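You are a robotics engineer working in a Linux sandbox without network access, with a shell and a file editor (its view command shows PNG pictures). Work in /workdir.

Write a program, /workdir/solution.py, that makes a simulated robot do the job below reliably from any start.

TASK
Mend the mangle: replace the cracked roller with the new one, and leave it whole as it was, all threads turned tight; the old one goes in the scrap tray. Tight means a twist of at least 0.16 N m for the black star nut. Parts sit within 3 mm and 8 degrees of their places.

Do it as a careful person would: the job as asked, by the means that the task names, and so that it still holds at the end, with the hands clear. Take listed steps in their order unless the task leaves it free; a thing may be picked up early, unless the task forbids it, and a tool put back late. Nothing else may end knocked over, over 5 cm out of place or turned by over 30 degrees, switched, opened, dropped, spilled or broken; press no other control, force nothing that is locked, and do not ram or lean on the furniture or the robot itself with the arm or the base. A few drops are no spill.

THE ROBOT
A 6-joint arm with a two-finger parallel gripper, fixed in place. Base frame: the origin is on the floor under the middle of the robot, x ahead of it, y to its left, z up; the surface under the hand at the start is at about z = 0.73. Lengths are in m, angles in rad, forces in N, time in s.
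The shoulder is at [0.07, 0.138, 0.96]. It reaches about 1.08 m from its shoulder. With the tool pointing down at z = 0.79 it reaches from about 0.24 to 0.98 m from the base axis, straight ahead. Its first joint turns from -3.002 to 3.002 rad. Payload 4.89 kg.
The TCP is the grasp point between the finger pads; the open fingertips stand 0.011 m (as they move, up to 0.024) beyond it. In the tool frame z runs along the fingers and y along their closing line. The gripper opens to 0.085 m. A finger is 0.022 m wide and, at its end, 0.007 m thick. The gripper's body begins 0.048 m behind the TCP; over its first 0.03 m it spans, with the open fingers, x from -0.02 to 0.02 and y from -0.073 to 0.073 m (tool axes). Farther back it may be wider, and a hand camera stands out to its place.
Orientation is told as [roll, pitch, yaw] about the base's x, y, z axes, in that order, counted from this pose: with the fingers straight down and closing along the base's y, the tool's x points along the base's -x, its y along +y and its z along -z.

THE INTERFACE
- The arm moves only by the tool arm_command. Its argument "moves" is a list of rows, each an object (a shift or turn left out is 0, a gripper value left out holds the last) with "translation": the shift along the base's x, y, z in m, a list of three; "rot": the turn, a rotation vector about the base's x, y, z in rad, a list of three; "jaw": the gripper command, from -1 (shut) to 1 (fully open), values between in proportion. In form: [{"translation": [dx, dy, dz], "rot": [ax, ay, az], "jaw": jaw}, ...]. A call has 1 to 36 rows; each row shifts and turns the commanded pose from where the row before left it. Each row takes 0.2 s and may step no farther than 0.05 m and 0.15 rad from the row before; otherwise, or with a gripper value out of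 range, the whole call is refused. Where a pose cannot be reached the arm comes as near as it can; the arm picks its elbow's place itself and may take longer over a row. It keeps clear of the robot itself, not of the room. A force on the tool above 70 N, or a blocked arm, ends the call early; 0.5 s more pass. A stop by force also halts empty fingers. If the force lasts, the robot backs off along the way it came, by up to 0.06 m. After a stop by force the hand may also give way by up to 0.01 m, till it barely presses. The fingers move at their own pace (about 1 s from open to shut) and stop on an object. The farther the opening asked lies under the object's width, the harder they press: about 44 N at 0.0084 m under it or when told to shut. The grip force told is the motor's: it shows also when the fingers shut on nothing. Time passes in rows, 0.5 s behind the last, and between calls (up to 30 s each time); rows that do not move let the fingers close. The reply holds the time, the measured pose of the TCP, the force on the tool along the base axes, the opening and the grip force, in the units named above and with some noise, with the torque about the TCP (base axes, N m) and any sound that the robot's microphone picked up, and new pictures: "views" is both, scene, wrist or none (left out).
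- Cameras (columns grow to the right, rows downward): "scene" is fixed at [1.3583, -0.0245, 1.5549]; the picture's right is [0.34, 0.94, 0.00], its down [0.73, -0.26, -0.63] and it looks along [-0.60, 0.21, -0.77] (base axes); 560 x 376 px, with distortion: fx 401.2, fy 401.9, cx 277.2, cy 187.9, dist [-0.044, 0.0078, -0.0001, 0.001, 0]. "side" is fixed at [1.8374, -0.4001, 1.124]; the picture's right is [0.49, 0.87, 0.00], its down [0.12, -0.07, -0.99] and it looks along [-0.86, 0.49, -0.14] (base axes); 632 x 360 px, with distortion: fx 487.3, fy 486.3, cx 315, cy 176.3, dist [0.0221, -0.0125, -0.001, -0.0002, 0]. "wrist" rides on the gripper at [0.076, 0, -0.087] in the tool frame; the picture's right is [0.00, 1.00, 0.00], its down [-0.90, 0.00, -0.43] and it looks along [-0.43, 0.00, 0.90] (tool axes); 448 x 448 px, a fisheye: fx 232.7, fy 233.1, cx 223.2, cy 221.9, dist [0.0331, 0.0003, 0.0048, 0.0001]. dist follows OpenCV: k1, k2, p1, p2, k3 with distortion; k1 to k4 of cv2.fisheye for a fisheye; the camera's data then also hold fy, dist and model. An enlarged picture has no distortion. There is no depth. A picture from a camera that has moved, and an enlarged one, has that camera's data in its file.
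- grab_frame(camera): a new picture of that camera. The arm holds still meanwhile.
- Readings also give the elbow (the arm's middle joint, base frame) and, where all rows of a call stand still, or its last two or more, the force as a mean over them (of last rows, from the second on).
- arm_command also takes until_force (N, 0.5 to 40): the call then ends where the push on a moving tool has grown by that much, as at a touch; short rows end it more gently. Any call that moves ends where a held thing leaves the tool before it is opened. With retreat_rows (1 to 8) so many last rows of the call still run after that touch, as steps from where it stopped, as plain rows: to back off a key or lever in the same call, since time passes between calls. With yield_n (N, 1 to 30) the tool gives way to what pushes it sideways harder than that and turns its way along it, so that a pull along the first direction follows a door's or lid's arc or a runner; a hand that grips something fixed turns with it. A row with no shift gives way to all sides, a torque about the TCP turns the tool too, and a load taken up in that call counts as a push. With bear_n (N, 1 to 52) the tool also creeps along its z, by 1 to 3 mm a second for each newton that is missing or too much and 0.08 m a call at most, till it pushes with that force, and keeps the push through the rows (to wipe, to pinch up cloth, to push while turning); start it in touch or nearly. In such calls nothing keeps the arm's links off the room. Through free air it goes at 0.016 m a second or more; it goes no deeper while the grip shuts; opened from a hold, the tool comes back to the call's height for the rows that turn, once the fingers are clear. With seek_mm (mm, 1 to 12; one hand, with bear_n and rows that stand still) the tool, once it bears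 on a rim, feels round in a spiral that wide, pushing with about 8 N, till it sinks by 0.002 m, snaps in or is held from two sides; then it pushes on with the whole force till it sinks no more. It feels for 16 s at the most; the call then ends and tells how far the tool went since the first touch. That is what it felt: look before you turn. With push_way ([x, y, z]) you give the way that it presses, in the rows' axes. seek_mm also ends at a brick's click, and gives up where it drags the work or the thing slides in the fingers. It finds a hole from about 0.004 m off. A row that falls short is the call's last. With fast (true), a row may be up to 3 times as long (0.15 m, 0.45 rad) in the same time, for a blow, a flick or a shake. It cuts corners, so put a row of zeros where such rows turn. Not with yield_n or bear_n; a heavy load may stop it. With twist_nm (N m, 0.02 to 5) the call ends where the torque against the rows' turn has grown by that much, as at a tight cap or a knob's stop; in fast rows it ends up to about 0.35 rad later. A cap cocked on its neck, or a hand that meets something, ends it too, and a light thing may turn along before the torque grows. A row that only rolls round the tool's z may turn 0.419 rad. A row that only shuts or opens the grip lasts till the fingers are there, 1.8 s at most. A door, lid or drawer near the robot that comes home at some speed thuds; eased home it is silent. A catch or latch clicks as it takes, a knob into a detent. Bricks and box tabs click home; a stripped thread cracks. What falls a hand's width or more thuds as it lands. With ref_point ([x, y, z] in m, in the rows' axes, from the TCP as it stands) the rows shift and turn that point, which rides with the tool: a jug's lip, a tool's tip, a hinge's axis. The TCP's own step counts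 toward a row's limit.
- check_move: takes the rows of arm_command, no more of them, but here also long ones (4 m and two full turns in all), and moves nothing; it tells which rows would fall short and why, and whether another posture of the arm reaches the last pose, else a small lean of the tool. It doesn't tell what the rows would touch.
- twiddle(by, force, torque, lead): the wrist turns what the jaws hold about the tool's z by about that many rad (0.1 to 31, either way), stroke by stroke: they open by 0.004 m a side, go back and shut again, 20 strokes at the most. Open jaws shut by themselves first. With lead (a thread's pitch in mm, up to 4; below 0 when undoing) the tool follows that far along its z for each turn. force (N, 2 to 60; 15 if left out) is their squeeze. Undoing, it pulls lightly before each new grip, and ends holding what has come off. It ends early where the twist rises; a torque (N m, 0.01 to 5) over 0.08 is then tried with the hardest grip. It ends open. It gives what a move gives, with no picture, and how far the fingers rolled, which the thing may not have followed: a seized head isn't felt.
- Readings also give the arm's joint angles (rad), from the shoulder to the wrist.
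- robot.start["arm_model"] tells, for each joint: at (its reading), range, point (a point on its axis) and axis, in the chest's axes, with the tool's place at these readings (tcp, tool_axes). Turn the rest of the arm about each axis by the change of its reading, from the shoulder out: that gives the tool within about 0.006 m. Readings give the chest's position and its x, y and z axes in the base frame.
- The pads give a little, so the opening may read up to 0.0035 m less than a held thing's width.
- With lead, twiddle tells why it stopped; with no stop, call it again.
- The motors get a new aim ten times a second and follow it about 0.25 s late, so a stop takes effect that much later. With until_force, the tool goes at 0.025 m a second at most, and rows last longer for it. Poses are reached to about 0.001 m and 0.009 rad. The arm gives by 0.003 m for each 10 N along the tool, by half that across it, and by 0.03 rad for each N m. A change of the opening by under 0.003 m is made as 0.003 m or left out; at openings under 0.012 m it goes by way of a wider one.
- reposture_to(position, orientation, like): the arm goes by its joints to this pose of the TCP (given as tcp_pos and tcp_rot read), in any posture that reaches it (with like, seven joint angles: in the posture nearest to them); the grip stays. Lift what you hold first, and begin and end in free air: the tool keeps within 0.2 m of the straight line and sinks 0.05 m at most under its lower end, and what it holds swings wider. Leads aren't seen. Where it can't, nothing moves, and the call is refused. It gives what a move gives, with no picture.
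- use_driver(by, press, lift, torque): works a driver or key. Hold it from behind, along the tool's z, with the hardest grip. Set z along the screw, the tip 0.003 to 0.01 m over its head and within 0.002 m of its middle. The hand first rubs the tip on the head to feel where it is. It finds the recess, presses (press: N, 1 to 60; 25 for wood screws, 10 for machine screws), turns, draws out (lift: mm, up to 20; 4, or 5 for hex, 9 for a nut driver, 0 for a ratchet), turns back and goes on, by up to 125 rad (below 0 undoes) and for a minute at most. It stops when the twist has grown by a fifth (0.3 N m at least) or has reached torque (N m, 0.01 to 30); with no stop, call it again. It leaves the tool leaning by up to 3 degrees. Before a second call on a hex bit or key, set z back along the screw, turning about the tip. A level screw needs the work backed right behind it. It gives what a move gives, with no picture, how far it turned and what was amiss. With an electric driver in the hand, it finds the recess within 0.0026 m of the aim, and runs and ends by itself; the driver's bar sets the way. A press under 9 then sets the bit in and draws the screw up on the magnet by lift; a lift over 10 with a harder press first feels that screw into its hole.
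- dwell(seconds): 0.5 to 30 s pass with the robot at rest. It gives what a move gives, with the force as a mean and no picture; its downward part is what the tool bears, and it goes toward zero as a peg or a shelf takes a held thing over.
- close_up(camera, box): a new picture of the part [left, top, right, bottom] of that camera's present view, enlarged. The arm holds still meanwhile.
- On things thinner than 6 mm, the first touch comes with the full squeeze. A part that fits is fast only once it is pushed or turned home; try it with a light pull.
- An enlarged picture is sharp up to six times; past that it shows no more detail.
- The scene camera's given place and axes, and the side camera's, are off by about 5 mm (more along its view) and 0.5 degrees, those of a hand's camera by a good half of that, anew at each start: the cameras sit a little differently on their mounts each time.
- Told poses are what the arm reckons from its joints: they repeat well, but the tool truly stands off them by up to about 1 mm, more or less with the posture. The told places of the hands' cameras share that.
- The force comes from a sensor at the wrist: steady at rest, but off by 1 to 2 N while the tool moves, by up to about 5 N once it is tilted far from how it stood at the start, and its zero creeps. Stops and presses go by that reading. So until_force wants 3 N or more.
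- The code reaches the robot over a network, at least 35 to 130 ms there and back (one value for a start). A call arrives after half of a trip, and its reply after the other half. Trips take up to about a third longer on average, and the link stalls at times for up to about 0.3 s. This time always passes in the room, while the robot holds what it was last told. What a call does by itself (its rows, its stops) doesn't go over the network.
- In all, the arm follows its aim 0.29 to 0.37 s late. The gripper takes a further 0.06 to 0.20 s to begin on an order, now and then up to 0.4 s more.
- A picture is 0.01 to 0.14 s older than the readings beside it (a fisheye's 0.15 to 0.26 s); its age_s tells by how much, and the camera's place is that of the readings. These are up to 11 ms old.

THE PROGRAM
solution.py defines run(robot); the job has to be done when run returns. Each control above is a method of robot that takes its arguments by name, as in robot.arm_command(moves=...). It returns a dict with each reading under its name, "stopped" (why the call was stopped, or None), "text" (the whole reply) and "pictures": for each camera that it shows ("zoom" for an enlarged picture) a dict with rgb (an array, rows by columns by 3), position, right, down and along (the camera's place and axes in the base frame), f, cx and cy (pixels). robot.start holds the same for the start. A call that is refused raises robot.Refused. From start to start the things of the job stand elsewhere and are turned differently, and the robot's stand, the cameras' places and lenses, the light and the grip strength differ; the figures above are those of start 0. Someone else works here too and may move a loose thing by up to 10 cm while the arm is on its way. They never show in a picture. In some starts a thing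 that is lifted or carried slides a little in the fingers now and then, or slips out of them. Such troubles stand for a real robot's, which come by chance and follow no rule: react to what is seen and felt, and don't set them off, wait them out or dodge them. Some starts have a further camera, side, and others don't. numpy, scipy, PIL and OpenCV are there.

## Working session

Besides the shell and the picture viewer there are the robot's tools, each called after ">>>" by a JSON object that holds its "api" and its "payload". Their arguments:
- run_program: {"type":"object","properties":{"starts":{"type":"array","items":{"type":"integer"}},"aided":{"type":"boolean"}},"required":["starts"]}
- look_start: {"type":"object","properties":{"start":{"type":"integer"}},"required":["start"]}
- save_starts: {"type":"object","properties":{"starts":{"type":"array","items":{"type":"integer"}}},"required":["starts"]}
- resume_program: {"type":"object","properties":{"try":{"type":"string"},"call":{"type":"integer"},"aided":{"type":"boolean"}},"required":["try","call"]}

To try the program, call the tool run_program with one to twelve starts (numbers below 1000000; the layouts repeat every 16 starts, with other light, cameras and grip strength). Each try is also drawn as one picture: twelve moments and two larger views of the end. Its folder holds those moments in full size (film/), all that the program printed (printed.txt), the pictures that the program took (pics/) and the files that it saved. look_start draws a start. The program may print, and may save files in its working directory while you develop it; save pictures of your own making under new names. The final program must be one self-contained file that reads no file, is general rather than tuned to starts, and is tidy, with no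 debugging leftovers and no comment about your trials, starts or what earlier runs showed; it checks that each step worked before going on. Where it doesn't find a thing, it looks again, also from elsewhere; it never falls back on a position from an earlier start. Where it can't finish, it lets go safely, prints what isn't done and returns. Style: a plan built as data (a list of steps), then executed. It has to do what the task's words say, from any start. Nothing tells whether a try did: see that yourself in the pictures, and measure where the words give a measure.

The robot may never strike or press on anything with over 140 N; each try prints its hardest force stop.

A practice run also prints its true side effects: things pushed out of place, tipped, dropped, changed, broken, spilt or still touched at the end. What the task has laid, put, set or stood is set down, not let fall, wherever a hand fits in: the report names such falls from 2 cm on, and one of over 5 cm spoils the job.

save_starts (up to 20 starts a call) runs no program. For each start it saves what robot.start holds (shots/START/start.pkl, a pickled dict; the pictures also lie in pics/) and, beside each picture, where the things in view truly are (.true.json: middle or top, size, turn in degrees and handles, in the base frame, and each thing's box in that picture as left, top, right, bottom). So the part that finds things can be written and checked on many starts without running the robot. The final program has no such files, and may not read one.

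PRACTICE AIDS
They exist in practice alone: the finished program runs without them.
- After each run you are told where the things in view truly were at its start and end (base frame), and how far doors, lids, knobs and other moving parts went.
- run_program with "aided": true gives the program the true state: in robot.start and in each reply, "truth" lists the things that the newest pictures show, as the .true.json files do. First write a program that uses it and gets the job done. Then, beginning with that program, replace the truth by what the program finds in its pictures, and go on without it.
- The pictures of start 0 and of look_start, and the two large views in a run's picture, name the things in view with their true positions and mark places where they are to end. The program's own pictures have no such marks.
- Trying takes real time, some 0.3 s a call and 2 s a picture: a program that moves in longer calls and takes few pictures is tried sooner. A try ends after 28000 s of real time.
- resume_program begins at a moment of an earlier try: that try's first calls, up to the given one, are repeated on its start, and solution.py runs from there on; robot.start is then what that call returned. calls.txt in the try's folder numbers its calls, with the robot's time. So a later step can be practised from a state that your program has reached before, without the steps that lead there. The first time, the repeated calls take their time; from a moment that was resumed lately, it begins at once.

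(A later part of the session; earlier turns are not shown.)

```bash
cd /workdir && cat dev/p1_model.py dev/p2_vision.py
```

```text
"""Mends the mangle: takes it apart, scraps the cracked roller, fits the new one and closes it up again.

Things are found by matching their shapes to the pictures. The job itself is the list PLAN at the end.
Lengths are in m, angles in rad. The hand's frame has z up, y along the closing line and the camera at -x.
"""
import copy
import itertools

import cv2
import numpy as np
from scipy import ndimage
from scipy.linalg import block_diag
from scipy.spatial import ConvexHull
from scipy.spatial.transform import Rotation

X, Y, Z = np.eye(3)
TABLE = 0.73


# ---------------------------------------------------------------- geometry

def turn(vector):
    return Rotation.from_rotvec(vector).as_matrix()


def rotvec(matrix):
    return Rotation.from_matrix(matrix).as_rotvec()


def norm(v):
    return np.linalg.norm(v, axis=-1)


def unit(v):
    return v / np.maximum(norm(v), 1e-12)[..., None]


def wrap(angle, period=2 * np.pi):
    return (angle + period / 2) % period - period / 2


def ramp(value, low, high):
    return np.clip((value - low) / (high - low), 0, 1)


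def angle_between(a, b):
    return np.arctan2(norm(np.cross(a, b)), a @ b)


def swing(a, b):
    """The shortest turn, as a rotation vector, from direction a to direction b."""
    return unit(np.cross(a, b)) * angle_between(a, b)


def best(scored, default=None):
    """Of (score, item) pairs, the one with the highest score."""
    return max(scored, key=lambda pair: pair[0], default=default)


def ranked(scored, count):
    return sorted(scored, key=lambda pair: -pair[0])[:count]


class Pose:
    """A place p with axes R."""

    def __init__(self, p=(0, 0, 0), R=None):
        self.p = np.array(p, float)
        self.R = np.eye(3) if R is None else np.array(R, float)

    @staticmethod
    def flat(p, yaw):
        return Pose(p, turn(yaw * Z))

    @property
    def lean(self):
        return swing(Z, self.R[:, 2])

    @property
    def yaw(self):
        level = turn(-self.lean) @ self.R
        return np.arctan2(level[1, 0], level[0, 0])

    def __call__(self, points):
        return np.asarray(points) @ self.R.T + self.p

    def __mul__(self, other):
        return Pose(self(other.p), self.R @ other.R)

    def __add__(self, shift):
        return Pose(self.p + shift, self.R)

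    def inv(self):
        return Pose(-self.R.T @ self.p, self.R.T)

    def nudged(self, change):
        """Shifted by change[:3] and turned by change[3:], both in its own axes."""
        return self * Pose(change[:3], turn(change[3:]))

    def at_height(self, z):
        return Pose([self.p[0], self.p[1], z], self.R)


def circle(centre, axis, radius, n=24):
    axis = unit(np.array(axis, float))
    u = unit(np.cross(Y if abs(axis[1]) < 0.9 else X, axis))
    angles = np.arange(n)[:, None] * 2 * np.pi / n
    return np.array(centre) + np.reshape(radius, (-1, 1)) * (np.cos(angles) * u + np.sin(angles) * np.cross(axis, u))


class Shape:
    """A rigid thing made of coloured convex pieces: what it hides and which edges it shows."""

    def __init__(self, spacing=0.002):
        self.spacing = spacing
        self.pieces, self.rods = [], []
        self.corners, self.points, self.tangents = np.zeros((3, 0, 3))

    def spread(self, a, b):
        n = max(1, round(norm(b - a) / self.spacing))
        return a + (np.arange(n)[:, None] + 0.5) / n * (b - a)

    def line(self, a, b):
        points = self.spread(a, b)
        self.points = np.vstack([self.points, points])
        self.tangents = np.vstack([self.tangents, np.tile(unit(b - a), (len(points), 1))])

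    def loop(self, corners):
        for a, b in zip(corners, np.roll(corners, -1, 0)):
            self.line(a, b)
        return self

    def piece(self, corners, colour=None):
        self.pieces.append((np.unique(ConvexHull(corners).equations.round(6), axis=0), colour))
        self.corners = np.vstack([self.corners, corners])
        return self

    def prism(self, outline, lift, colour=None, edges=True):
        outline = np.array(outline, float)
        if edges:
            self.loop(outline).loop(outline + lift)
            for corner in outline:
                self.line(corner, corner + lift)
        return self.piece(np.vstack([outline, outline + lift]), colour)

    def box(self, xs, ys, zs, colour=None, edges=True):
        foot = [(xs[i], ys[j], zs[0]) for i, j in ((0, 0), (1, 0), (1, 1), (0, 1))]
        return self.prism(foot, (zs[1] - zs[0]) * Z, colour, edges)

    def rod(self, a, b, radius, colour=None, rims=(0, 1), edges=True):
        ends = np.array([a, b], float)
        circles = [circle(end, ends[1] - ends[0], radius) for end in ends]
        if edges:
            self.rods.append((*ends, radius))
            for k in rims:
                self.loop(circles[k])
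        return self.piece(np.vstack(circles), colour)

    def joined(self, others):
        """One shape of this one and of (shape, pose) pairs."""
        whole = Shape(self.spacing)
        for shape, pose in [(self, Pose())] + list(others):
            whole.corners = np.vstack([whole.corners, pose(shape.corners)])
            whole.points = np.vstack([whole.points, pose(shape.points)])
            whole.tangents = np.vstack([whole.tangents, shape.tangents @ pose.R.T])
            whole.rods += [(pose(a), pose(b), radius) for a, b, radius in shape.rods]
            for planes, colour in shape.pieces:
                normals = planes[:, :3] @ pose.R.T
                whole.pieces.append((np.c_[normals, planes[:, 3] - normals @ pose.p], colour))
        return whole

    def edges(self, eye):
        """Edge points and their directions, with the outlines of the round pieces as seen from eye."""
        points, tangents = [self.points], [self.tangents]
        for a, b, radius in self.rods:
            axis, spine = unit(b - a), self.spread(a, b)
            out = (eye - a) - ((eye - a) @ axis) * axis
            cos = radius / max(norm(out), radius)
            for side in (-1, 1):
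                points.append(spine + radius * (cos * unit(out) + side * np.sqrt(1 - cos ** 2) * np.cross(axis, unit(out))))
                tangents.append(np.tile(axis, (len(spine), 1)))
        return np.vstack(points), np.vstack(tangents)

    def hits(self, eye, points, slack=0.0):
        """For each piece, at which share of the way from eye to each point it is met (inf: not at all)."""
        shares = []
        for planes, _ in self.pieces:
            rate = (points - eye) @ planes[:, :3].T
            rate[np.abs(rate) < 1e-12] = 1e-12
            crossing = -(planes[:, :3] @ eye + planes[:, 3] + slack) / rate
            enter = np.maximum(np.where(rate < 0, crossing, 0).max(1), 0)
            leave = np.minimum(np.where(rate > 0, crossing, 1).min(1), 1)
            shares.append(np.where(enter < leave, enter, np.inf))
        return np.array(shares)

    def hides(self, eye, points):
        return np.isfinite(self.hits(eye, points, 0.0003)).any(0)

    def gap(self, points):
        """About how near the nearest of the points comes."""
        return min((points @ planes[:, :3].T + planes[:, 3]).max(1).min() for planes, _ in self.pieces)


def both(value):
    return -value, value


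# ---------------------------------------------------------------- the mangle's parts and the hand

STUD_X, STUD_TOP, CHEEK_X = 0.12, 0.1296, 0.095
PITCH = 0.00125
FREE_RUN = 0.008  # a nut rests on the start of its thread this far above its seat


def frame_shape():
    """The frame; its origin is on the table under the bar's middle. Room for the crank is kept at both ends."""
    shape = Shape(0.003).box(both(0.1341), both(0.0541), (0, 0.0123), 'green')
    cheek = ((0.0107, 0.0123), (0.0428, 0.0123), (0.0225, 0.08), (0.0145, 0.08), (0.0107, 0.0747))
    for end in (-1, 1):
        for side in (-1, 1):
            shape.prism([(end * 0.0882, side * y, z) for y, z in cheek], end * 0.0138 * X, 'green')
        shape.box(sorted((end * 0.088, end * 0.128)), both(0.011), (0.0123, 0.047), 'green', edges=False)
        shape.rod((end * STUD_X, 0, 0.05), (end * STUD_X, 0, STUD_TOP - 0.001), 0.0039, rims=())
        shape.loop(circle((end * STUD_X, 0, STUD_TOP), Z, 0.003))
        shape.rod((end * 0.138, 0, 0.03), (end * 0.148, 0, 0.03), 0.028, edges=False)
        shape.rod((end * 0.148, 0, 0.03), (end * 0.18, 0, 0.03), 0.02, edges=False)
    return shape.rod((-0.08, 0, 0.0294), (0.08, 0, 0.0294), 0.015, 'cream')


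def bar_shape():
    shape = Shape().box(both(0.1351), both(0.014), both(0.006), 'wood')
    for end in (-1, 1):
        shape.loop(circle((end * STUD_X, 0, 0.006), Z, 0.0045))
    return shape


def nut_shape():
    """A star with six lobes on a round hub."""
    radii = 0.01386 + 0.00113 * np.cos(np.arange(48) * np.pi / 4)
    star = circle(-0.003 * Z, Z, radii, 48)
    shape = Shape().rod(-0.003 * Z, 0.008 * Z, 0.0128, 'black', edges=False).rod(-0.008 * Z, -0.003 * Z, 0.0077, 'black', rims=(0,))
    for lobe in (0, 8, 16):
        shape.prism(star[lobe + np.r_[-2:3, 22:27]], 0.011 * Z, 'black', edges=False)
    return shape.loop(star).loop(star + 0.011 * Z).loop(circle(0.008 * Z, Z, radii[::2] * 0.328)).loop(circle(-0.008 * Z, Z, 0.0042, 16))


def block_shape():
    shape = Shape(0.001).box(both(0.0077), both(0.01), (-0.013, 0.0126), 'wood')
    for end in (-1, 1):
        shape.box(sorted((end * 0.0077, end * 0.0116)), both(0.016), (-0.0062, 0.0126), 'wood')
    return shape


def roller_shape(colour):
    shape = Shape().rod(-0.0799 * X, 0.0799 * X, 0.0148, colour)
    for end in (-X, X):
        shape.rod(0.0799 * end, 0.0868 * end, 0.0123, rims=(1,)).rod(0.0868 * end, 0.1036 * end, 0.0091, 'wood', rims=(1,))
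    return shape


def tray_shape():
    shape = Shape(0.004).box(both(0.12), both(0.045), (0, 0.004), 'pale', edges=False)
    arc = np.radians([0, 30, 60, 90])
    for radius in (0.0115, 0.015):
        shape.loop(np.array([(sx * 0.11 + radius * np.cos(a), sy * 0.035 + radius * np.sin(a), 0.03)
                             for k, (sx, sy) in enumerate(((1, 1), (-1, 1), (-1, -1), (1, -1))) for a in arc + k * np.pi / 2]))
    shape.corners = np.vstack([shape.corners, shape.points])
    return shape


def fingertip(width):
    """How far the fingertips stand below the TCP at this opening."""
    return np.interp(width, [0.0, 0.03, 0.05, 0.07, 0.085], [0.024, 0.023, 0.021, 0.0163, 0.011])


def hand_shape(width, camera=False):
    tip, half = -fingertip(width), width / 2
    shape = Shape().box(both(0.03), both(0.045), (0.054, 0.16), edges=False)
    if camera:
        shape.box((-0.105, -0.03), both(0.025), (0.06, 0.13), edges=False)
    link = [(half + 0.002, tip + 0.034), (half + 0.034, tip + 0.034), (0.075, 0.07), (0.06, 0.1), (0.004, 0.1), (0.004, 0.07)]
    for side in (-1, 1):
        shape.box(both(0.0125), sorted((side * (half - 0.0003), side * (half + 0.011))), (tip - 0.0015, tip + 0.04), edges=False)
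        shape.prism([(-0.021, side * y, z) for y, z in link], 0.042 * X, edges=False)
    return shape


FRAME, BAR, NUT, BLOCK, TRAY = frame_shape(), bar_shape(), nut_shape(), block_shape(), tray_shape()
OLD_ROLLER, NEW_ROLLER = roller_shape('wood'), roller_shape('cream')
CRADLE = Shape(0.003).box(both(0.115), both(0.035), (0, 0.005), 'sage')


# ---------------------------------------------------------------- pictures

class View:
    """One picture with its camera. fix corrects the camera's told place; blockers are (shape, pose) pairs in the way."""

    def __init__(self, picture, fix=np.zeros(6), blockers=()):
        self.rgb = cv2.GaussianBlur(np.asarray(picture['rgb'], np.float32), (0, 0), 0.8)
        axes = np.array([picture['right'], picture['down'], picture['along']]).T
        self.told = Pose(picture['position'], Rotation.from_matrix(axes).as_matrix())
        self.camera = self.told.nudged(fix)
        self.focal = np.array([picture['f'], picture.get('fy', picture['f'])])
        self.centre = np.array([picture['cx'], picture['cy']])
        self.dist = picture.get('dist')
        self.fisheye = picture.get('model') == 'fisheye'
        self.blockers = list(blockers)
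        self.grey = np.array([100.0, 102.0, 104.0])

    def correct(self, fix):
        self.camera = self.told.nudged(fix)

    def past(self, blockers):
        """The same view with more things in the way."""
        view = copy.copy(self)
        view.blockers = self.blockers + list(blockers)
        return view

    def project(self, points, camera=None):
        v = (camera or self.camera).inv()(points)
        if self.fisheye:
            out = np.maximum(np.hypot(v[..., 0], v[..., 1]), 1e-9)
            angle = np.minimum(np.arctan2(out, v[..., 2]), 1.5)
            xy = v[..., :2] * (angle * np.polyval([*self.dist[::-1], 1], angle ** 2) / out)[..., None]
        else:
            xy = np.clip(v[..., :2] / np.maximum(v[..., 2:], 1e-3), -1.5, 1.5)
            if self.dist is not None:
                k1, k2, p1, p2, k3 = self.dist
                x, y = xy[..., 0], xy[..., 1]
                s = x * x + y * y
                gain = np.polyval([k3, k2, k1, 1], s)
                xy = np.stack([x * gain + 2 * p1 * x * y + p2 * (s + 2 * x * x),
                               y * gain + p1 * (s + 2 * y * y) + 2 * p2 * x * y], -1)
        return xy * self.focal + self.centre

    def sees(self, points, others=()):
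        uv = self.project(points)
        size = np.array(self.rgb.shape[1::-1])
        seen = ((uv >= 2) & (uv <= size - 3)).all(-1)
        if self.fisheye:
            seen &= norm(uv - self.centre) < 0.56 * size[0]
        for shape, pose in list(others) + self.blockers:
            if seen.any():
                seen[seen] = ~shape.hides(pose.inv()(self.camera.p), pose.inv()(points[seen]))
        return seen

    def sample(self, uv):
        uv = np.asarray(uv, np.float32).reshape(len(uv), -1, 2)
        return cv2.remap(self.rgb, uv[..., 0], uv[..., 1], cv2.INTER_LINEAR, borderMode=cv2.BORDER_REPLICATE)

    def balance(self, table_points, others=()):
        """Takes the bare table's colour as the measure for all colours in this picture."""
        seen = table_points[self.sees(table_points, others)]
        if len(seen) >= 10:
            self.grey = np.median(self.sample(self.project(seen))[:, 0], axis=0)

    def likeness(self, rgb, colour):
        """How well pixels suit a named colour, from 0 to 1."""
        red, green, blue = np.moveaxis(np.log((rgb + 8) / (self.grey + 8)), -1, 0).astype(np.float32)
        warm, verdant, light = red - blue, green - (red + blue) / 2, (red + green + blue) / 3
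        neutral = ramp(np.hypot(warm / 1.8, verdant), 0.13, 0.07)
        if colour == 'green':
            return ramp(verdant, 0.08, 0.2) * ramp(green - red, 0.08, 0.2)
        if colour == 'wood':
            return ramp(warm, 0.35, 0.55) * ramp(green - red, 0.0, -0.1)
        if colour == 'cream':
            return ramp(light, 0.1, 0.4) * ramp(warm, 0.0, 0.12) * ramp(warm, 0.65, 0.5)
        if colour == 'sage':
            return ramp(verdant, 0.04, 0.09) * ramp(light, -0.3, 0.0)
        if colour == 'black':
            return ramp(light, 0.15, -0.5) * ramp(np.hypot(warm / 1.8, verdant), 0.3, 0.15)
        if colour == 'pale':
            return ramp(light, -0.2, 0.3) * ramp(np.hypot(warm / 1.8, verdant), 0.25, 0.15)
        return neutral * ramp(light, -1.4, -0.9) * ramp(light, 0.75, 0.5)

    def top_view(self, grid, z):
        """The picture laid out on a level grid at height z, and where on it there is something to see."""
        points = np.dstack([grid, np.full(grid.shape[:2], z)])
        coarse = points[::3, ::3]
        seen = self.sees(coarse.reshape(-1, 3)).reshape(coarse.shape[:2])
        seen = ndimage.binary_erosion(seen, border_value=1).repeat(3, 0).repeat(3, 1)[:len(grid), :grid.shape[1]]
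        return self.sample(self.project(points)), seen

    def trace(self, shape, pose, reach, others=()):
        """For each visible edge point of the shape: the picture's edge within reach (m) of it, and how clear it is."""
        points, tangents = shape.edges(pose.inv()(self.camera.p))
        world = pose(points)
        uv = self.project(world)
        along = (self.project(world + 1e-4 * tangents @ pose.R.T) - uv) / 1e-4
        scale = self.focal[0] / norm(world - self.camera.p)
        keep = self.sees(world, [(shape, pose)] + list(others)) & (norm(along) > 0.25 * scale)
        if keep.sum() < 8:
            return None
        uv, along, scale = uv[keep], unit(along[keep]), scale[keep]
        across = along[:, ::-1] * [1, -1]
        span = np.maximum(reach * scale, 1.5)
        steps = np.arange(-np.ceil(span.max()) - 1.5, np.ceil(span.max()) + 1.6, 0.5)
        line = uv[:, None] + steps[:, None] * across[:, None]
        profile = sum(self.sample(line + k * along[:, None]) for k in (-1.2, 0, 1.2)) / 3
        slope = norm(profile[:, 2:] - profile[:, :-2]) / np.sqrt(profile[:, 1:-1].mean(2) / 100 + 0.15)
        before, peak, after = slope[:, :-2], slope[:, 1:-1], slope[:, 2:]
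        offset = steps[2:-2] + 0.25 * (after - before) / np.maximum(2 * peak - before - after, 1e-6)
        clear = peak ** 2 / (peak ** 2 + 36)
        merit = np.where((peak >= before) & (peak > after) & (np.abs(offset) <= span[:, None]),
                         clear * np.sqrt(peak) * np.exp(-1.5 * np.minimum(offset / span[:, None], 9) ** 2), 0)
        pick = np.arange(len(uv)), merit.argmax(1)
        shift = np.where(merit[pick] > 0, offset[pick], 0)
        return dict(points=points[keep], across=across, found=uv + shift[:, None] * across, shift=shift,
                    clear=np.where(merit[pick] > 0, clear[pick], 0), span=span, lengthwise=np.abs(tangents[keep, 0]) > 0.7)

    def agreement(self, shape, pose, others=(), strict=True):
        """The share of the shape's visible edges that the picture bears out; if strict, both along and across the shape."""
        edges = self.trace(shape, pose, 0.001, others)
        if edges is None:
            return 0.0
        borne = edges['clear'] * np.exp(-(edges['shift'] / edges['span']) ** 2)
        kinds = (borne[edges['lengthwise']], borne[~edges['lengthwise']]) if strict else (borne,)
        return float(min(kind.sum() / max(len(kind), 12) for kind in kinds))


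ON_TABLE = np.array([0.02, 0.02, 1e-5, 1e-5, 1e-5, 0.2])


def fit(views, shape, pose, slack=ON_TABLE, reach=0.004, others=(), fix=None, axes=np.eye(3)):
    """Moves a shape, by about slack along and round axes at most, till its edges lie on those in the views.

    others are (shape, pose) pairs that move with it and may hide it. Given the hand camera's
    correction fix, it refines that as well. Returns the pose and the correction.
    """
    free = 6 if fix is None else 12
    x = np.r_[np.zeros(6), np.zeros(6) if fix is None else fix]
    strain = block_diag(*[axes.T @ pose.R] * 2, np.eye(6)) / np.r_[slack, [0.003] * 3, [0.008] * 3][:, None]
    prior = (strain.T @ strain)[:free, :free]
    for span in np.r_[np.geomspace(reach, 0.0008, 6), 0.0008, 0.0008]:
        now = pose.nudged(x[:6])
        rows, misses, weights, scales = [], [], [], []
        for view in views:
            if fix is not None:
                view.correct(x[6:])
            edges = view.trace(shape, now, span, [(other, now * place) for other, place in others])
            if edges is None:
                continue

            def miss(y, view=view, edges=edges):
                camera = view.camera if fix is None else view.told.nudged(y[6:])
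                uv = view.project(pose.nudged(y[:6])(edges['points']), camera)
                return ((uv - edges['found']) * edges['across']).sum(1)

            misses.append(miss(x))
            rows.append(np.stack([(miss(x + 1e-6 * e) - misses[-1]) / 1e-6 for e in np.eye(12)[:free]], 1))
            weights.append(edges['clear'])
            scales.append(edges['span'] / 2)
        if not rows:
            break
        J, r, w, scale = np.vstack(rows), *map(np.concatenate, (misses, weights, scales))
        step = np.zeros(free)
        for _ in range(6):
            weighted = J.T * (0.1 * w / (1 + ((r + J @ step) / scale) ** 2) / scale ** 2)
            step = -np.linalg.solve(weighted @ J + prior, weighted @ r + prior @ x[:free])
        x[:free] += step
    return pose.nudged(x[:6]), x[6:]


def level_grid(centre, radius, cell):
    steps = np.arange(-round(radius / cell), round(radius / cell) + 1) * cell
    return np.dstack(np.meshgrid(centre[0] + steps, centre[1] + steps, indexing='ij'))


def thin(items, count):
    return items[np.unique(np.linspace(0, len(items) - 1, count).astype(int))] if len(items) else items


def stencil(shape, cell):
    """What the shape shows from above: rows of (feature, point, weight), where a feature is 'edge', 'hidden' or a colour."""
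    eye = 50 * Z
    points, tangents = shape.edges(eye)
    shown, lengthwise = ~shape.hides(eye, points) & (np.abs(tangents[:, 2]) < 0.3), np.abs(tangents[:, 0]) > 0.7
    marks = []
    for kind in (thin(np.flatnonzero(shown & lengthwise), 55), thin(np.flatnonzero(shown & ~lengthwise), 55)):
        marks += [('edge', points[k], 0.5 * np.exp(2j * np.arctan2(tangents[k, 0], -tangents[k, 1])) / len(kind)) for k in kind]
        marks += [('hidden', points[k], 0.5 / len(kind[::2])) for k in kind[::2]]
    size = np.abs(shape.corners[:, :2]).max()
    grid = level_grid((0, 0), size * 1.1 + 5 * cell + 0.006, max(cell, size / 40))
    floor = np.dstack([grid, np.full(grid.shape[:2], shape.corners[:, 2].min())]).reshape(-1, 3)
    shares = shape.hits(eye, floor - 0.001 * Z)
    covered = np.isfinite(shares).any(0)
    colours = np.array([colour or '' for _, colour in shape.pieces])[shares.argmin(0)]
    painted = np.unique(colours[covered & (colours != '')])
    for colour in painted:
        own = thin(np.flatnonzero(covered & (colours == colour)), 37)
        marks += [(colour, eye + shares[:, k].min() * (floor[k] - eye), 0.6 / len(own) / len(painted)) for k in own]
    gap = ndimage.distance_transform_edt(~covered.reshape(grid.shape[:2])).ravel() * max(cell, size / 40)
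    ring = thin(np.flatnonzero((gap > 0.1 * size + cell) & (gap <= 0.1 * size + 4 * cell + 0.004)), 37)
    return marks + [('table', floor[k], 0.4 / len(ring)) for k in ring]


def search(view, shape, z, centre, radius, cell, yaws, allowed=None, count=4):
    """The likeliest level poses of a shape with its origin at height z and at an allowed place, as (score, pose) pairs."""
    marks = stencil(shape, cell)
    rim = int(max(norm(point[:2]) for _, point, _ in marks) / cell) + 2
    grid = level_grid(centre, radius + rim * cell, cell)
    layer = max(2 * cell, 0.003)
    top = max(point[2] for _, point, _ in marks)
    marks = [(feature, round((top - point[2]) / layer), point, weight) for feature, point, weight in marks]
    pictures = {level: view.top_view(grid, z + top - level * layer) for level in {mark[1] for mark in marks}}
    maps = {}
    for feature, level in {mark[:2] for mark in marks}:
        rgb, seen = pictures[level]
        if feature == 'edge':
            slope = (cv2.Sobel(rgb, -1, 0, 1) + 1j * cv2.Sobel(rgb, -1, 1, 0)) / 8
            double = (slope ** 2).sum(2) / (rgb.mean(2) / 100 + 0.15)
            maps[feature, level] = (double / (np.abs(double) + 16) * seen).astype(np.complex64)
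        else:
            maps[feature, level] = np.where(seen, 0 if feature == 'hidden' else view.likeness(rgb, feature), 0.3).astype(np.float32)
    n = len(grid) - 2 * rim
    tops, top_yaw = np.full((n, n), -np.inf), np.zeros((n, n))
    for yaw in yaws:
        score, spin = np.zeros((n, n), np.float32), turn(yaw * Z)
        for feature, level, point, weight in marks:
            i, j = np.round(spin[:2] @ point / cell).astype(int) + rim
            patch = maps[feature, level][i:i + n, j:j + n]
            score += (patch * np.complex64(np.conj(weight * np.exp(2j * yaw)))).real if feature == 'edge' else patch * weight
        top_yaw[score > tops] = yaw
        tops = np.maximum(tops, score)
    peaks = tops == ndimage.maximum_filter(tops, 2 * max(3, rim // 3) + 1)
    peaks = np.argwhere(peaks & allowed(grid[rim:-rim, rim:-rim]) if allowed else peaks)
    peaks = sorted(map(tuple, peaks), key=lambda k: -tops[k])[:count]
    return [(float(tops[i, j]), Pose.flat([*grid[i + rim, j + rim], z], top_yaw[i, j])) for i, j in peaks]
```

```bash
cd /workdir && cat dev/p3_arm.py dev/p4_place.py
```

```text
# ---------------------------------------------------------------- the arm

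SHOULDER = np.array([0.06, 0.0, 0.96])
LONGEST = 0.805  # the most that the arm is stretched, from shoulder to wrist
SPIN = 2.8  # how far the wrist is rolled to either side
TRAVEL = 0.905  # at this height the hand and its load clear the mangle


class Trouble(Exception):
    """Something did not work out; the step is tried anew."""


def posture(hand):
    """With the hand in this pose: the way that the arm points, how far it is stretched and where its wrist's joints are."""
    last = hand(0.242 * Z)
    heading = np.arctan2(*(last - SHOULDER)[1::-1]) - np.arcsin(min(0.134 / radius_of(last), 1))
    side = turn(heading * Z) @ Y
    middle = last - 0.1 * unit(np.cross(side, hand.R[:, 2]))
    first = middle - 0.134 * side
    return heading, norm(first - SHOULDER), np.array([first, middle, last])


def spin_of(hand):
    return wrap(posture(hand)[0] - hand.yaw)


def upright(place, spin):
    return Pose.flat(place, posture(Pose(place))[0] - spin)


def within_reach(hand, pivot=None):
    """The hand's pose, leaned outward about pivot as little as the arm's length needs."""
    pivot = Pose(hand.p if pivot is None else pivot)
    side = turn(posture(hand)[0] * Z) @ Y
    for angle in np.arange(0, 0.6, 0.01):
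        leaned = Pose(pivot.p, turn(-angle * side)) * pivot.inv() * hand
        if posture(leaned)[1] <= LONGEST:
            return leaned
    raise Trouble('the place is out of reach')


def outward(place):
    return unit((place - SHOULDER) * [1, 1, 0])


def radius_of(place):
    return norm(place[..., :2] - SHOULDER[:2])


class Arm:
    """Moves the hand to poses. hand is its measured pose, aim the pose that it was last sent to."""

    def __init__(self, robot):
        self.robot = robot
        self.read(robot.start)
        self.aim = self.hand

    def read(self, reply):
        self.hand = Pose(reply['tcp_pos'], Rotation.from_euler('xyz', reply['tcp_rot']).as_matrix())
        self.width, self.spin = reply['gripper_width'], reply['joint angles'][-1]
        self.force, self.twist = np.array(reply['wrist_force']), reply['moment'][2]
        self.stopped = reply['stopped']

    def send(self, rows, **options):
        """Runs rows and tells whether all of them ran."""
        for first in range(0, len(rows), 36):
            batch = rows[first:first + 36]
            try:
                self.reply = self.robot.arm_command(moves=batch, **options)
            except self.robot.Refused as refusal:
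                raise Trouble(f'a move was refused ({refusal})')
            self.read(self.reply)
            for row in batch:
                self.aim = Pose(self.aim.p + row.get('translation', 0), turn(row.get('rot', 0 * Z)) @ self.aim.R)
            if self.stopped:
                self.aim = self.hand
                return False
        return True

    def rows(self, poses, step, swivel=0.14):
        rows, last = [], self.aim
        for pose in poses:
            shift, spin = pose.p - last.p, rotvec(pose.R @ last.R.T)
            count = int(np.ceil(max(norm(shift) / step, norm(spin) / swivel, 1e-6)))
            rows += [dict(translation=(shift / count).tolist(), rot=(spin / count).tolist())] * count
            last = pose
        return rows

    def go(self, *poses, step=0.04):
        """Moves through free air."""
        if not self.send(self.rows(poses, step)):
            raise Trouble(f'the arm was stopped ({self.stopped})')
        miss = np.r_[self.hand.p - self.aim.p, rotvec(self.hand.R @ self.aim.R.T)]
        share = 0.3 if norm(miss[:3]) < 0.003 and norm(miss[3:]) < 0.03 else 1
        self.aim = Pose(self.aim.p + share * miss[:3], turn(share * miss[3:]) @ self.aim.R)

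    def travel(self, goal, step=0.04, height=TRAVEL):
        """Goes up, across and down to goal, with the wrist kept inside its range."""
        start, path = self.aim, []
        spins = self.spin, spin_of(goal)
        if norm((goal.p - start.p)[:2]) > 0.008 or abs(spins[1] - spins[0]) > 0.08:
            a, b = (pose.at_height(max(pose.p[2], height)) for pose in (start, goal))
            swivel = posture(b)[0] - spins[1] - posture(a)[0] + spins[0]
            count = int(np.ceil(max(norm(b.p - a.p) / (0.95 * step), abs(swivel) / 0.125, 1)))
            for share in np.linspace(0, 1, count + 1)[int(start.p[2] >= height - 0.002):]:
                place = Pose(a.p + share * (b.p - a.p), turn(a.lean + share * (b.lean - a.lean)))
                path.append(within_reach(place * Pose.flat(0 * Z, posture(place)[0] - np.interp(share, (0, 1), spins))))
        self.go(*path, *([] if path and goal.p[2] >= height else [goal]), step=step)

    def feel(self, goal, force=6, step=0.003):
        """Creeps toward goal and tells whether it met something on the way."""
        return not self.send(self.rows([goal], step), until_force=force)

    def rise(self, height=TRAVEL):
        if self.aim.p[2] < height:
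            self.go(within_reach(self.aim.at_height(height)))

    def jaws(self, width):
        self.send([dict(jaw=float(np.clip(width / 0.0425 - 1, -1, 1)))])

    def roll(self, spin, lead=0.0, step=0.4, **options):
        """Rolls the wrist to spin, following a thread of this lead, and tells whether it got there."""
        angle = self.spin - spin
        count = int(np.ceil(max(abs(angle) / step, 1e-6)))
        row = dict(rot=(self.aim.R[:, 2] * angle / count).tolist(), translation=[0, 0, lead * angle / count / (2 * np.pi)])
        return self.send([row] * count, **options)

    def picture(self):
        self.send([dict(translation=[0, 0, 0])], views='wrist')
        return self.reply['pictures']['wrist']


# ---------------------------------------------------------------- the things and where they are

SEEN = 0.35  # the least agreement at which a thing counts as seen
CELL = 0.005  # of the table's map
HIGH = 1.06  # the hand's height for an overview


def lie(height, roll=0, pitch=0):
    """A way to lie on the table: the height of the origin, and the turn from upright in degrees."""
    return Pose(height * Z, turn(np.radians([roll, pitch, 0])))


class Thing:
    """Something on the table. lies: the ways in which it may lie there; period: the turn that leaves it alike."""

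    def __init__(self, name, shape, lies=(lie(0),), period=np.pi, slack=ON_TABLE):
        self.name, self.shape, self.lies, self.period, self.slack = name, shape, lies, period, slack
        self.size = np.abs(shape.corners).max()
        self.phases = np.arange(4) * period / 4 if shape is NUT else [0]
        self.pose, self.seated, self.astray = None, False, False

    @property
    def tumbled(self):
        return self.pose.R[2, 2] < 0.85

    def alike(self, pose):
        return [pose * Pose.flat(0 * Z, yaw) for yaw in np.arange(0, 6.28, self.period)]

    def nearest_alike(self, pose, other):
        return max(self.alike(pose), key=lambda twin: np.trace(twin.R.T @ other.R))

    def off(self, a, b):
        """How far its ends lie apart in two poses."""
        axis = 2 if self.shape is NUT else 0
        b = self.nearest_alike(b, a)
        return norm(a.p - b.p) + self.size * angle_between(a.R[:, axis], b.R[:, axis])


class Part(Thing):
    """seat: its place in the frame; grip: the TCP from its middle; depth: how far it is lifted to come clear."""

    def __init__(self, name, shape, lies, seat, grip, depth, period=np.pi):
        super().__init__(name, shape, lies, period, np.array([0.01, 0.01, 0.001, 0.03, 0.03, 0.2]))
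        self.seat, self.grip, self.depth = Pose(seat), np.array(grip), depth
        self.seated = shape is not NEW_ROLLER
        self.bite, self.tight = None, False

    def width(self, hand):
        """Its width between the fingers of the hand in this pose."""
        return 0.0296 if self.shape is NUT else np.ptp(self.shape.corners, axis=0)[np.abs(hand.R[:, 1] @ self.pose.R).argmax()]


class Workplace:
    """Keeps track of the things and of the free table by the cameras."""

    def __init__(self, robot):
        self.robot, self.arm = robot, Arm(robot)
        self.frame = Thing('mangle', FRAME, slack=ON_TABLE + [0, 0, 0.004, 0.012, 0.012, 0])
        self.tray, self.cradle = Thing('scrap tray', TRAY), Thing('cradle', CRADLE)
        self.bar = Part('spring bar', BAR, [lie(0.006), lie(0.014, 90)], (0, 0, 0.102), (-0.012, 0, 0.02), 0.039)
        self.old = Part('cracked roller', OLD_ROLLER, [lie(0.015), lie(0.019)], (0, 0, 0.06), (0, 0, 0.0135), 0.037)
        self.new = Part('new roller', NEW_ROLLER, [lie(0.015), lie(0.027)], (0, 0, 0.06), (0, 0, 0.0135), 0.037)
        ends = (('first', -1), ('second', 1))
        lies = [lie(0.013), lie(0.0126, 180), lie(0.0116, 0, 90), lie(0.016, 90), lie(0.016, 48.6)]
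        self.blocks = [Part(f'{name} block', BLOCK, lies, (end * CHEEK_X, 0, 0.0826), (0, 0, 0.0265), 0.017) for name, end in ends]
        lies = [lie(0.008), lie(0.008, 180), lie(0.0145, 90)]
        self.nuts = [Part(f'{name} nut', NUT, lies, (end * STUD_X, 0, 0.1158), (0, 0, 0.019), 0.027, np.pi / 3) for name, end in ends]
        self.parts = [self.bar, self.old, self.new, *self.blocks, *self.nuts]
        self.things = {thing.name: thing for thing in (self.frame, self.tray, self.cradle, *self.parts)}
        self.held = self.hold = self.span = None
        self.fix = np.zeros(6)
        self.grid = self.table = self.back = None
        self.far_views = [View(robot.start['pictures']['wrist'], blockers=[(hand_shape(self.arm.width), self.arm.hand)])]

    def known(self, *without):
        return [(thing.shape, thing.pose) for thing in self.things.values() if thing.pose and thing not in without]

    def mangle(self):
        return [self.frame] + [part for part in self.parts if part.seated]

    def riders(self):
        return [(part.shape, self.frame.pose.inv() * part.pose if part.pose else part.seat) for part in self.mangle()[1:]]

    def put(self, thing, pose):
        """Notes a thing's pose, and that of what goes with it."""
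        if thing is self.frame:
            for part, (_, place) in zip(self.mangle()[1:], self.riders()):
                part.pose = pose * place
        elif thing is self.new and not thing.astray and abs(pose.p[2] - TABLE - thing.lies[1].p[2]) < 0.004:
            self.cradle.pose = Pose.flat(pose.at_height(TABLE).p, pose.yaw)
        thing.pose = pose

    def move(self, goal):
        """Brings the hand to goal, more slowly with a part in it."""
        self.arm.travel(goal, 0.025 if self.held else 0.04)

    def look(self):
        """A view from the hand's camera; it also tells how the held part lies in the fingers."""
        view = View(self.arm.picture(), self.fix, [(hand_shape(self.arm.width), self.arm.hand)])
        self.mind_grip()
        self.balance(view)
        if self.held:
            self.see_held(view)
        return view

    def balance(self, view):
        bare = circle(self.frame.pose.p, Z, 0.16, 60)[:, :2] if self.table is None else self.grid[::4, ::4][self.table[::4, ::4]]
        view.balance(np.c_[bare, np.full(len(bare), TABLE)], self.known())

    def mind_grip(self):
        """Follows the held part with the hand, and notices when it is gone."""
        part = self.held
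        if part:
            part.pose = self.arm.hand * self.hold
            if self.arm.width < self.span - 0.005:
                self.held, part.seated, part.astray = None, False, True
                part.pose = Pose.flat(part.pose.at_height(TABLE + part.lies[0].p[2]).p, part.pose.yaw)
                raise Trouble(f'the {part.name} has slipped out')

    def see_held(self, view):
        """Notes how the held part lies in the fingers; a long slide counts only where it explains the picture clearly better."""
        part, hand = self.held, self.arm.hand

        def matched(slides, slack):
            guesses = [hand * Pose(self.hold.p + [x, 0, z], turn(pitch * Y) @ self.hold.R @ turn(phase * Z))
                       for x, z, pitch in slides for phase in part.phases]
            poses = [fit([view], part.shape, guess, np.r_[slack, 0.2 if part.shape is NUT else 0.01], axes=hand.R)[0] for guess in guesses]
            return best((view.agreement(part.shape, pose), pose) for pose in poses)

        score, pose = matched([(0, 0, 0)], [0.001, 0.0005, 0.0005, 0.01, 0.02])
        if score < SEEN + 0.15:
            slides = itertools.product((0, -0.005, 0.005), (0, -0.005), (0, -0.15, 0.15))
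            better, slid = matched(slides, [0.003, 0.0005, 0.003, 0.01, 0.06])
            if better > max(score, SEEN) + 0.15:
                score, pose = better, slid
        if score >= SEEN:
            part.pose, self.hold = pose, hand.inv() * pose

    def match(self, views, thing, guess, reach):
        """The thing's pose fitted from a guess, and its score: of several views, two must bear it out."""
        riders = self.riders() if thing is self.frame else []
        slack = thing.slack * ([0.1, 0.1, 1, 1, 1, 1] if thing.seated else [1, 1, 3, 3, 3, 1] if thing.astray else 1)
        pose, _ = fit(views, thing.shape, guess, slack, reach, riders)
        if any(other is not thing and other.shape is thing.shape and other.pose and norm(other.pose.p - pose.p) < 0.02 for other in self.parts):
            return 0.0, pose
        riders = [(shape, pose * place) for shape, place in riders]
        return sorted(view.agreement(thing.shape, pose, riders, not thing.seated) for view in views)[-2:][0], pose

    def guesses(self, views, thing, way, centre, radius):
        """Where in these views the thing may lie in this way, as (score, pose) pairs."""
        shape = thing.shape.joined(self.riders()) if thing is self.frame else thing.shape
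        shape = Shape(shape.spacing).joined([(shape, Pose(R=way.R))])
        cell = np.clip(thing.size / 40, 0.0015, 0.004) * (2 if radius > 0.3 else 1)
        period, flips = (thing.period, [0]) if abs(way.R[2, 2]) > 0.99 else (2 * np.pi, [0, np.pi])
        yaws = np.linspace(0, period, int(period / min(1.6 * cell / thing.size, 0.2)), endpoint=False)
        allowed = None if self.table is None else self.on_table
        found = [guess for view in views for guess in search(view, shape, TABLE + way.p[2], centre, radius, cell, yaws, allowed)]
        return [(score, pose * Pose(R=turn(flip * Z) @ way.R)) for score, pose in ranked(found, 3 + len(views)) for flip in flips]

    def spot(self, views, thing, radius=0.15):
        """Matches a thing where it was last, or else within radius of there, and tells whether it was seen."""
        if thing.seated and not self.spot(views, self.frame, radius):
            return False
        last = (self.frame.pose * thing.seat).at_height(thing.pose.p[2]) if thing.seated else thing.pose
        starts = [last] if last else []
        if thing.astray:
            starts += [self.frame.pose * thing.seat + lift * Z for lift in (0, FREE_RUN / 2, FREE_RUN)]
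        views = [view.past(self.known(*(self.mangle() if thing is self.frame else [thing]))) for view in views]
        found = [self.match(views, thing, start * Pose.flat(0 * Z, phase), 0.004) for start in starts for phase in thing.phases]
        if thing.astray or not thing.seated and best(found, (0,))[0] < SEEN + 0.15:
            ways = [way for way in thing.lies if thing.astray or abs(way.R[2, 2] - (last or Pose()).R[2, 2]) < 0.3]
            guesses = [guess for way in ways for _, guess in self.guesses(views, thing, way, (last or self.frame.pose).p, radius)]
            found += [self.match(views, thing, guess, 0.008) for guess in guesses]
        score, pose = best(found, (0, None))
        if score >= SEEN:
            self.put(thing, thing.nearest_alike(pose, last or pose))
        return score >= SEEN

    def views_round(self, place, height):
        """Views to all sides from over a place."""
        views = []
        for spin in np.copysign(2.1, self.arm.spin) * np.array([1, 0, -1]):
            self.move(within_reach(upright([*place[:2], height], spin)))
            views.append(self.look())
        return views

    def sweep(self, thing):
        """Looks for a lost thing from high over the mangle, then from over the middle of the table on either side."""
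        middle = self.room([])(self.grid)
        places = self.grid[(middle > 0.75 * middle.max()) & (np.abs(radius_of(self.grid) - 0.64) < 0.2)]
        stands, views = [self.frame.pose.p[:2]], []
        for _ in range(3):
            views += self.views_round(stands[-1], HIGH)
            if self.spot(views[-6:], thing, 0.55):
                return
            if len(places):
                stands.append(places[np.min([norm(places - stand) for stand in stands], 0).argmax()])
        raise Trouble(f'the {thing.name} is not to be found')

    def seek(self, thing):
        """Looks for a thing from all round its last place, then farther off; a loose part may lie in any way."""
        loose = thing.astray = thing in self.parts and not thing.seated
        if not self.held:
            self.arm.jaws(0.06)
        for radius in (0.25, 0.1, 0.1, 0.1):
            before = thing.pose.p
            if not self.spot(self.views_round(before, TRAVEL), thing, radius):
                self.sweep(thing)
            elif norm(thing.pose.p - before) < 0.03:
                if loose:
                    thing.astray, thing.seated = False, thing.off(thing.pose, self.frame.pose * thing.seat) < 0.014
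                return
        raise Trouble(f'the {thing.name} is not seen from near by')

    def find(self, thing, stand):
        """Goes to the pose stand(), which depends on the thing, till the thing is seen where that pose assumes it."""
        for _ in range(4):
            before = thing.pose
            self.move(stand())
            if not self.spot([self.look()], thing):
                self.seek(thing)
                self.move(stand())
            if thing.off(before, thing.pose) < 0.008:
                return
        raise Trouble(f'the {thing.name} is seen at ever new places')

    def covered(self, things, margin=0.0):
        """The map's cells under these (shape, pose) pairs."""
        cells = np.zeros(self.grid.shape[:2], np.uint8)
        for shape, pose in things:
            corners = np.round((pose(shape.corners)[:, 1::-1] - self.grid[0, 0, ::-1]) / CELL).astype(np.int32)
            cv2.fillConvexPoly(cells, cv2.convexHull(corners), 1)
        return ndimage.distance_transform_edt(cells == 0) * CELL <= margin if things else cells > 0

    def map_table(self, views):
        """Notes the plain table round the mangle, with that under the known things."""
        self.grid = level_grid(self.frame.pose.p, 0.7, CELL)
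        votes = 0
        for view in views:
            rgb, seen = view.past(self.known()).top_view(self.grid, TABLE)
            slope = norm(np.dstack(np.gradient(np.log(rgb + 8), axis=(0, 1))))
            plain = (view.likeness(rgb, 'table') > 0.5) & (slope < 0.12)
            votes = votes + np.where(plain, 1, -1) * (seen & (norm(self.grid - view.camera.p[:2]) < 0.65))
        bare = (votes > 0) | self.covered(self.known(), 0.02) | (votes == 0) & self.covered(self.known(), 0.05)
        patches, _ = ndimage.label(ndimage.binary_opening(bare, iterations=2))
        self.table = patches == patches[len(patches) // 2, len(patches) // 2]

    def on_table(self, places):
        planes = ConvexHull(self.grid[self.table]).equations
        return (places @ planes[:, :2].T + planes[:, 2]).max(-1) < 0.02

    def behind(self, places):
        """How far places lie beyond the row of tray and new roller, seen from the mangle: tall things may overhang there."""
        point, way = self.back
        return (places[..., :2] - point) @ way

    def room(self, things):
        """A function that tells how far points are from these things and from the table's edge."""
        distance = ndimage.distance_transform_edt(np.pad(self.table & ~self.covered(things), 1)) * CELL

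        def clearance(points):
            cells = np.clip(np.round((points[..., :2] - self.grid[0, 0]) / CELL).astype(int) + 1, 0, len(distance) - 1)
            return distance[cells[..., 0], cells[..., 1]]
        return clearance

    def gap(self, hand, part):
        """How near the open hand in this pose comes to anything but the part."""
        others = self.known(*(self.mangle() if part.seated else [part]))
        points = [pose(np.vstack([shape.corners, shape.edges(Z)[0]])) for shape, pose in others if norm((pose.p - hand.p)[:2]) < 0.35]
        return hand_shape(0.05, camera=True).gap(hand.inv()(np.vstack(points))) if points else 1.0

    def awkward(self, hand, part, spin=None):
        """The cost of a pose of the hand: it should have room, be within reach and take little turning."""
        own = spin_of(hand)
        return (abs(own - (self.arm.spin if spin is None else spin)) + 0.5 * abs(own) * (spin is None) + 100 * (abs(own) > SPIN)
                + 1000 * max(0.008 - self.gap(hand, part), 0) + 1000 * max(posture(hand)[1] - LONGEST, 0))
```

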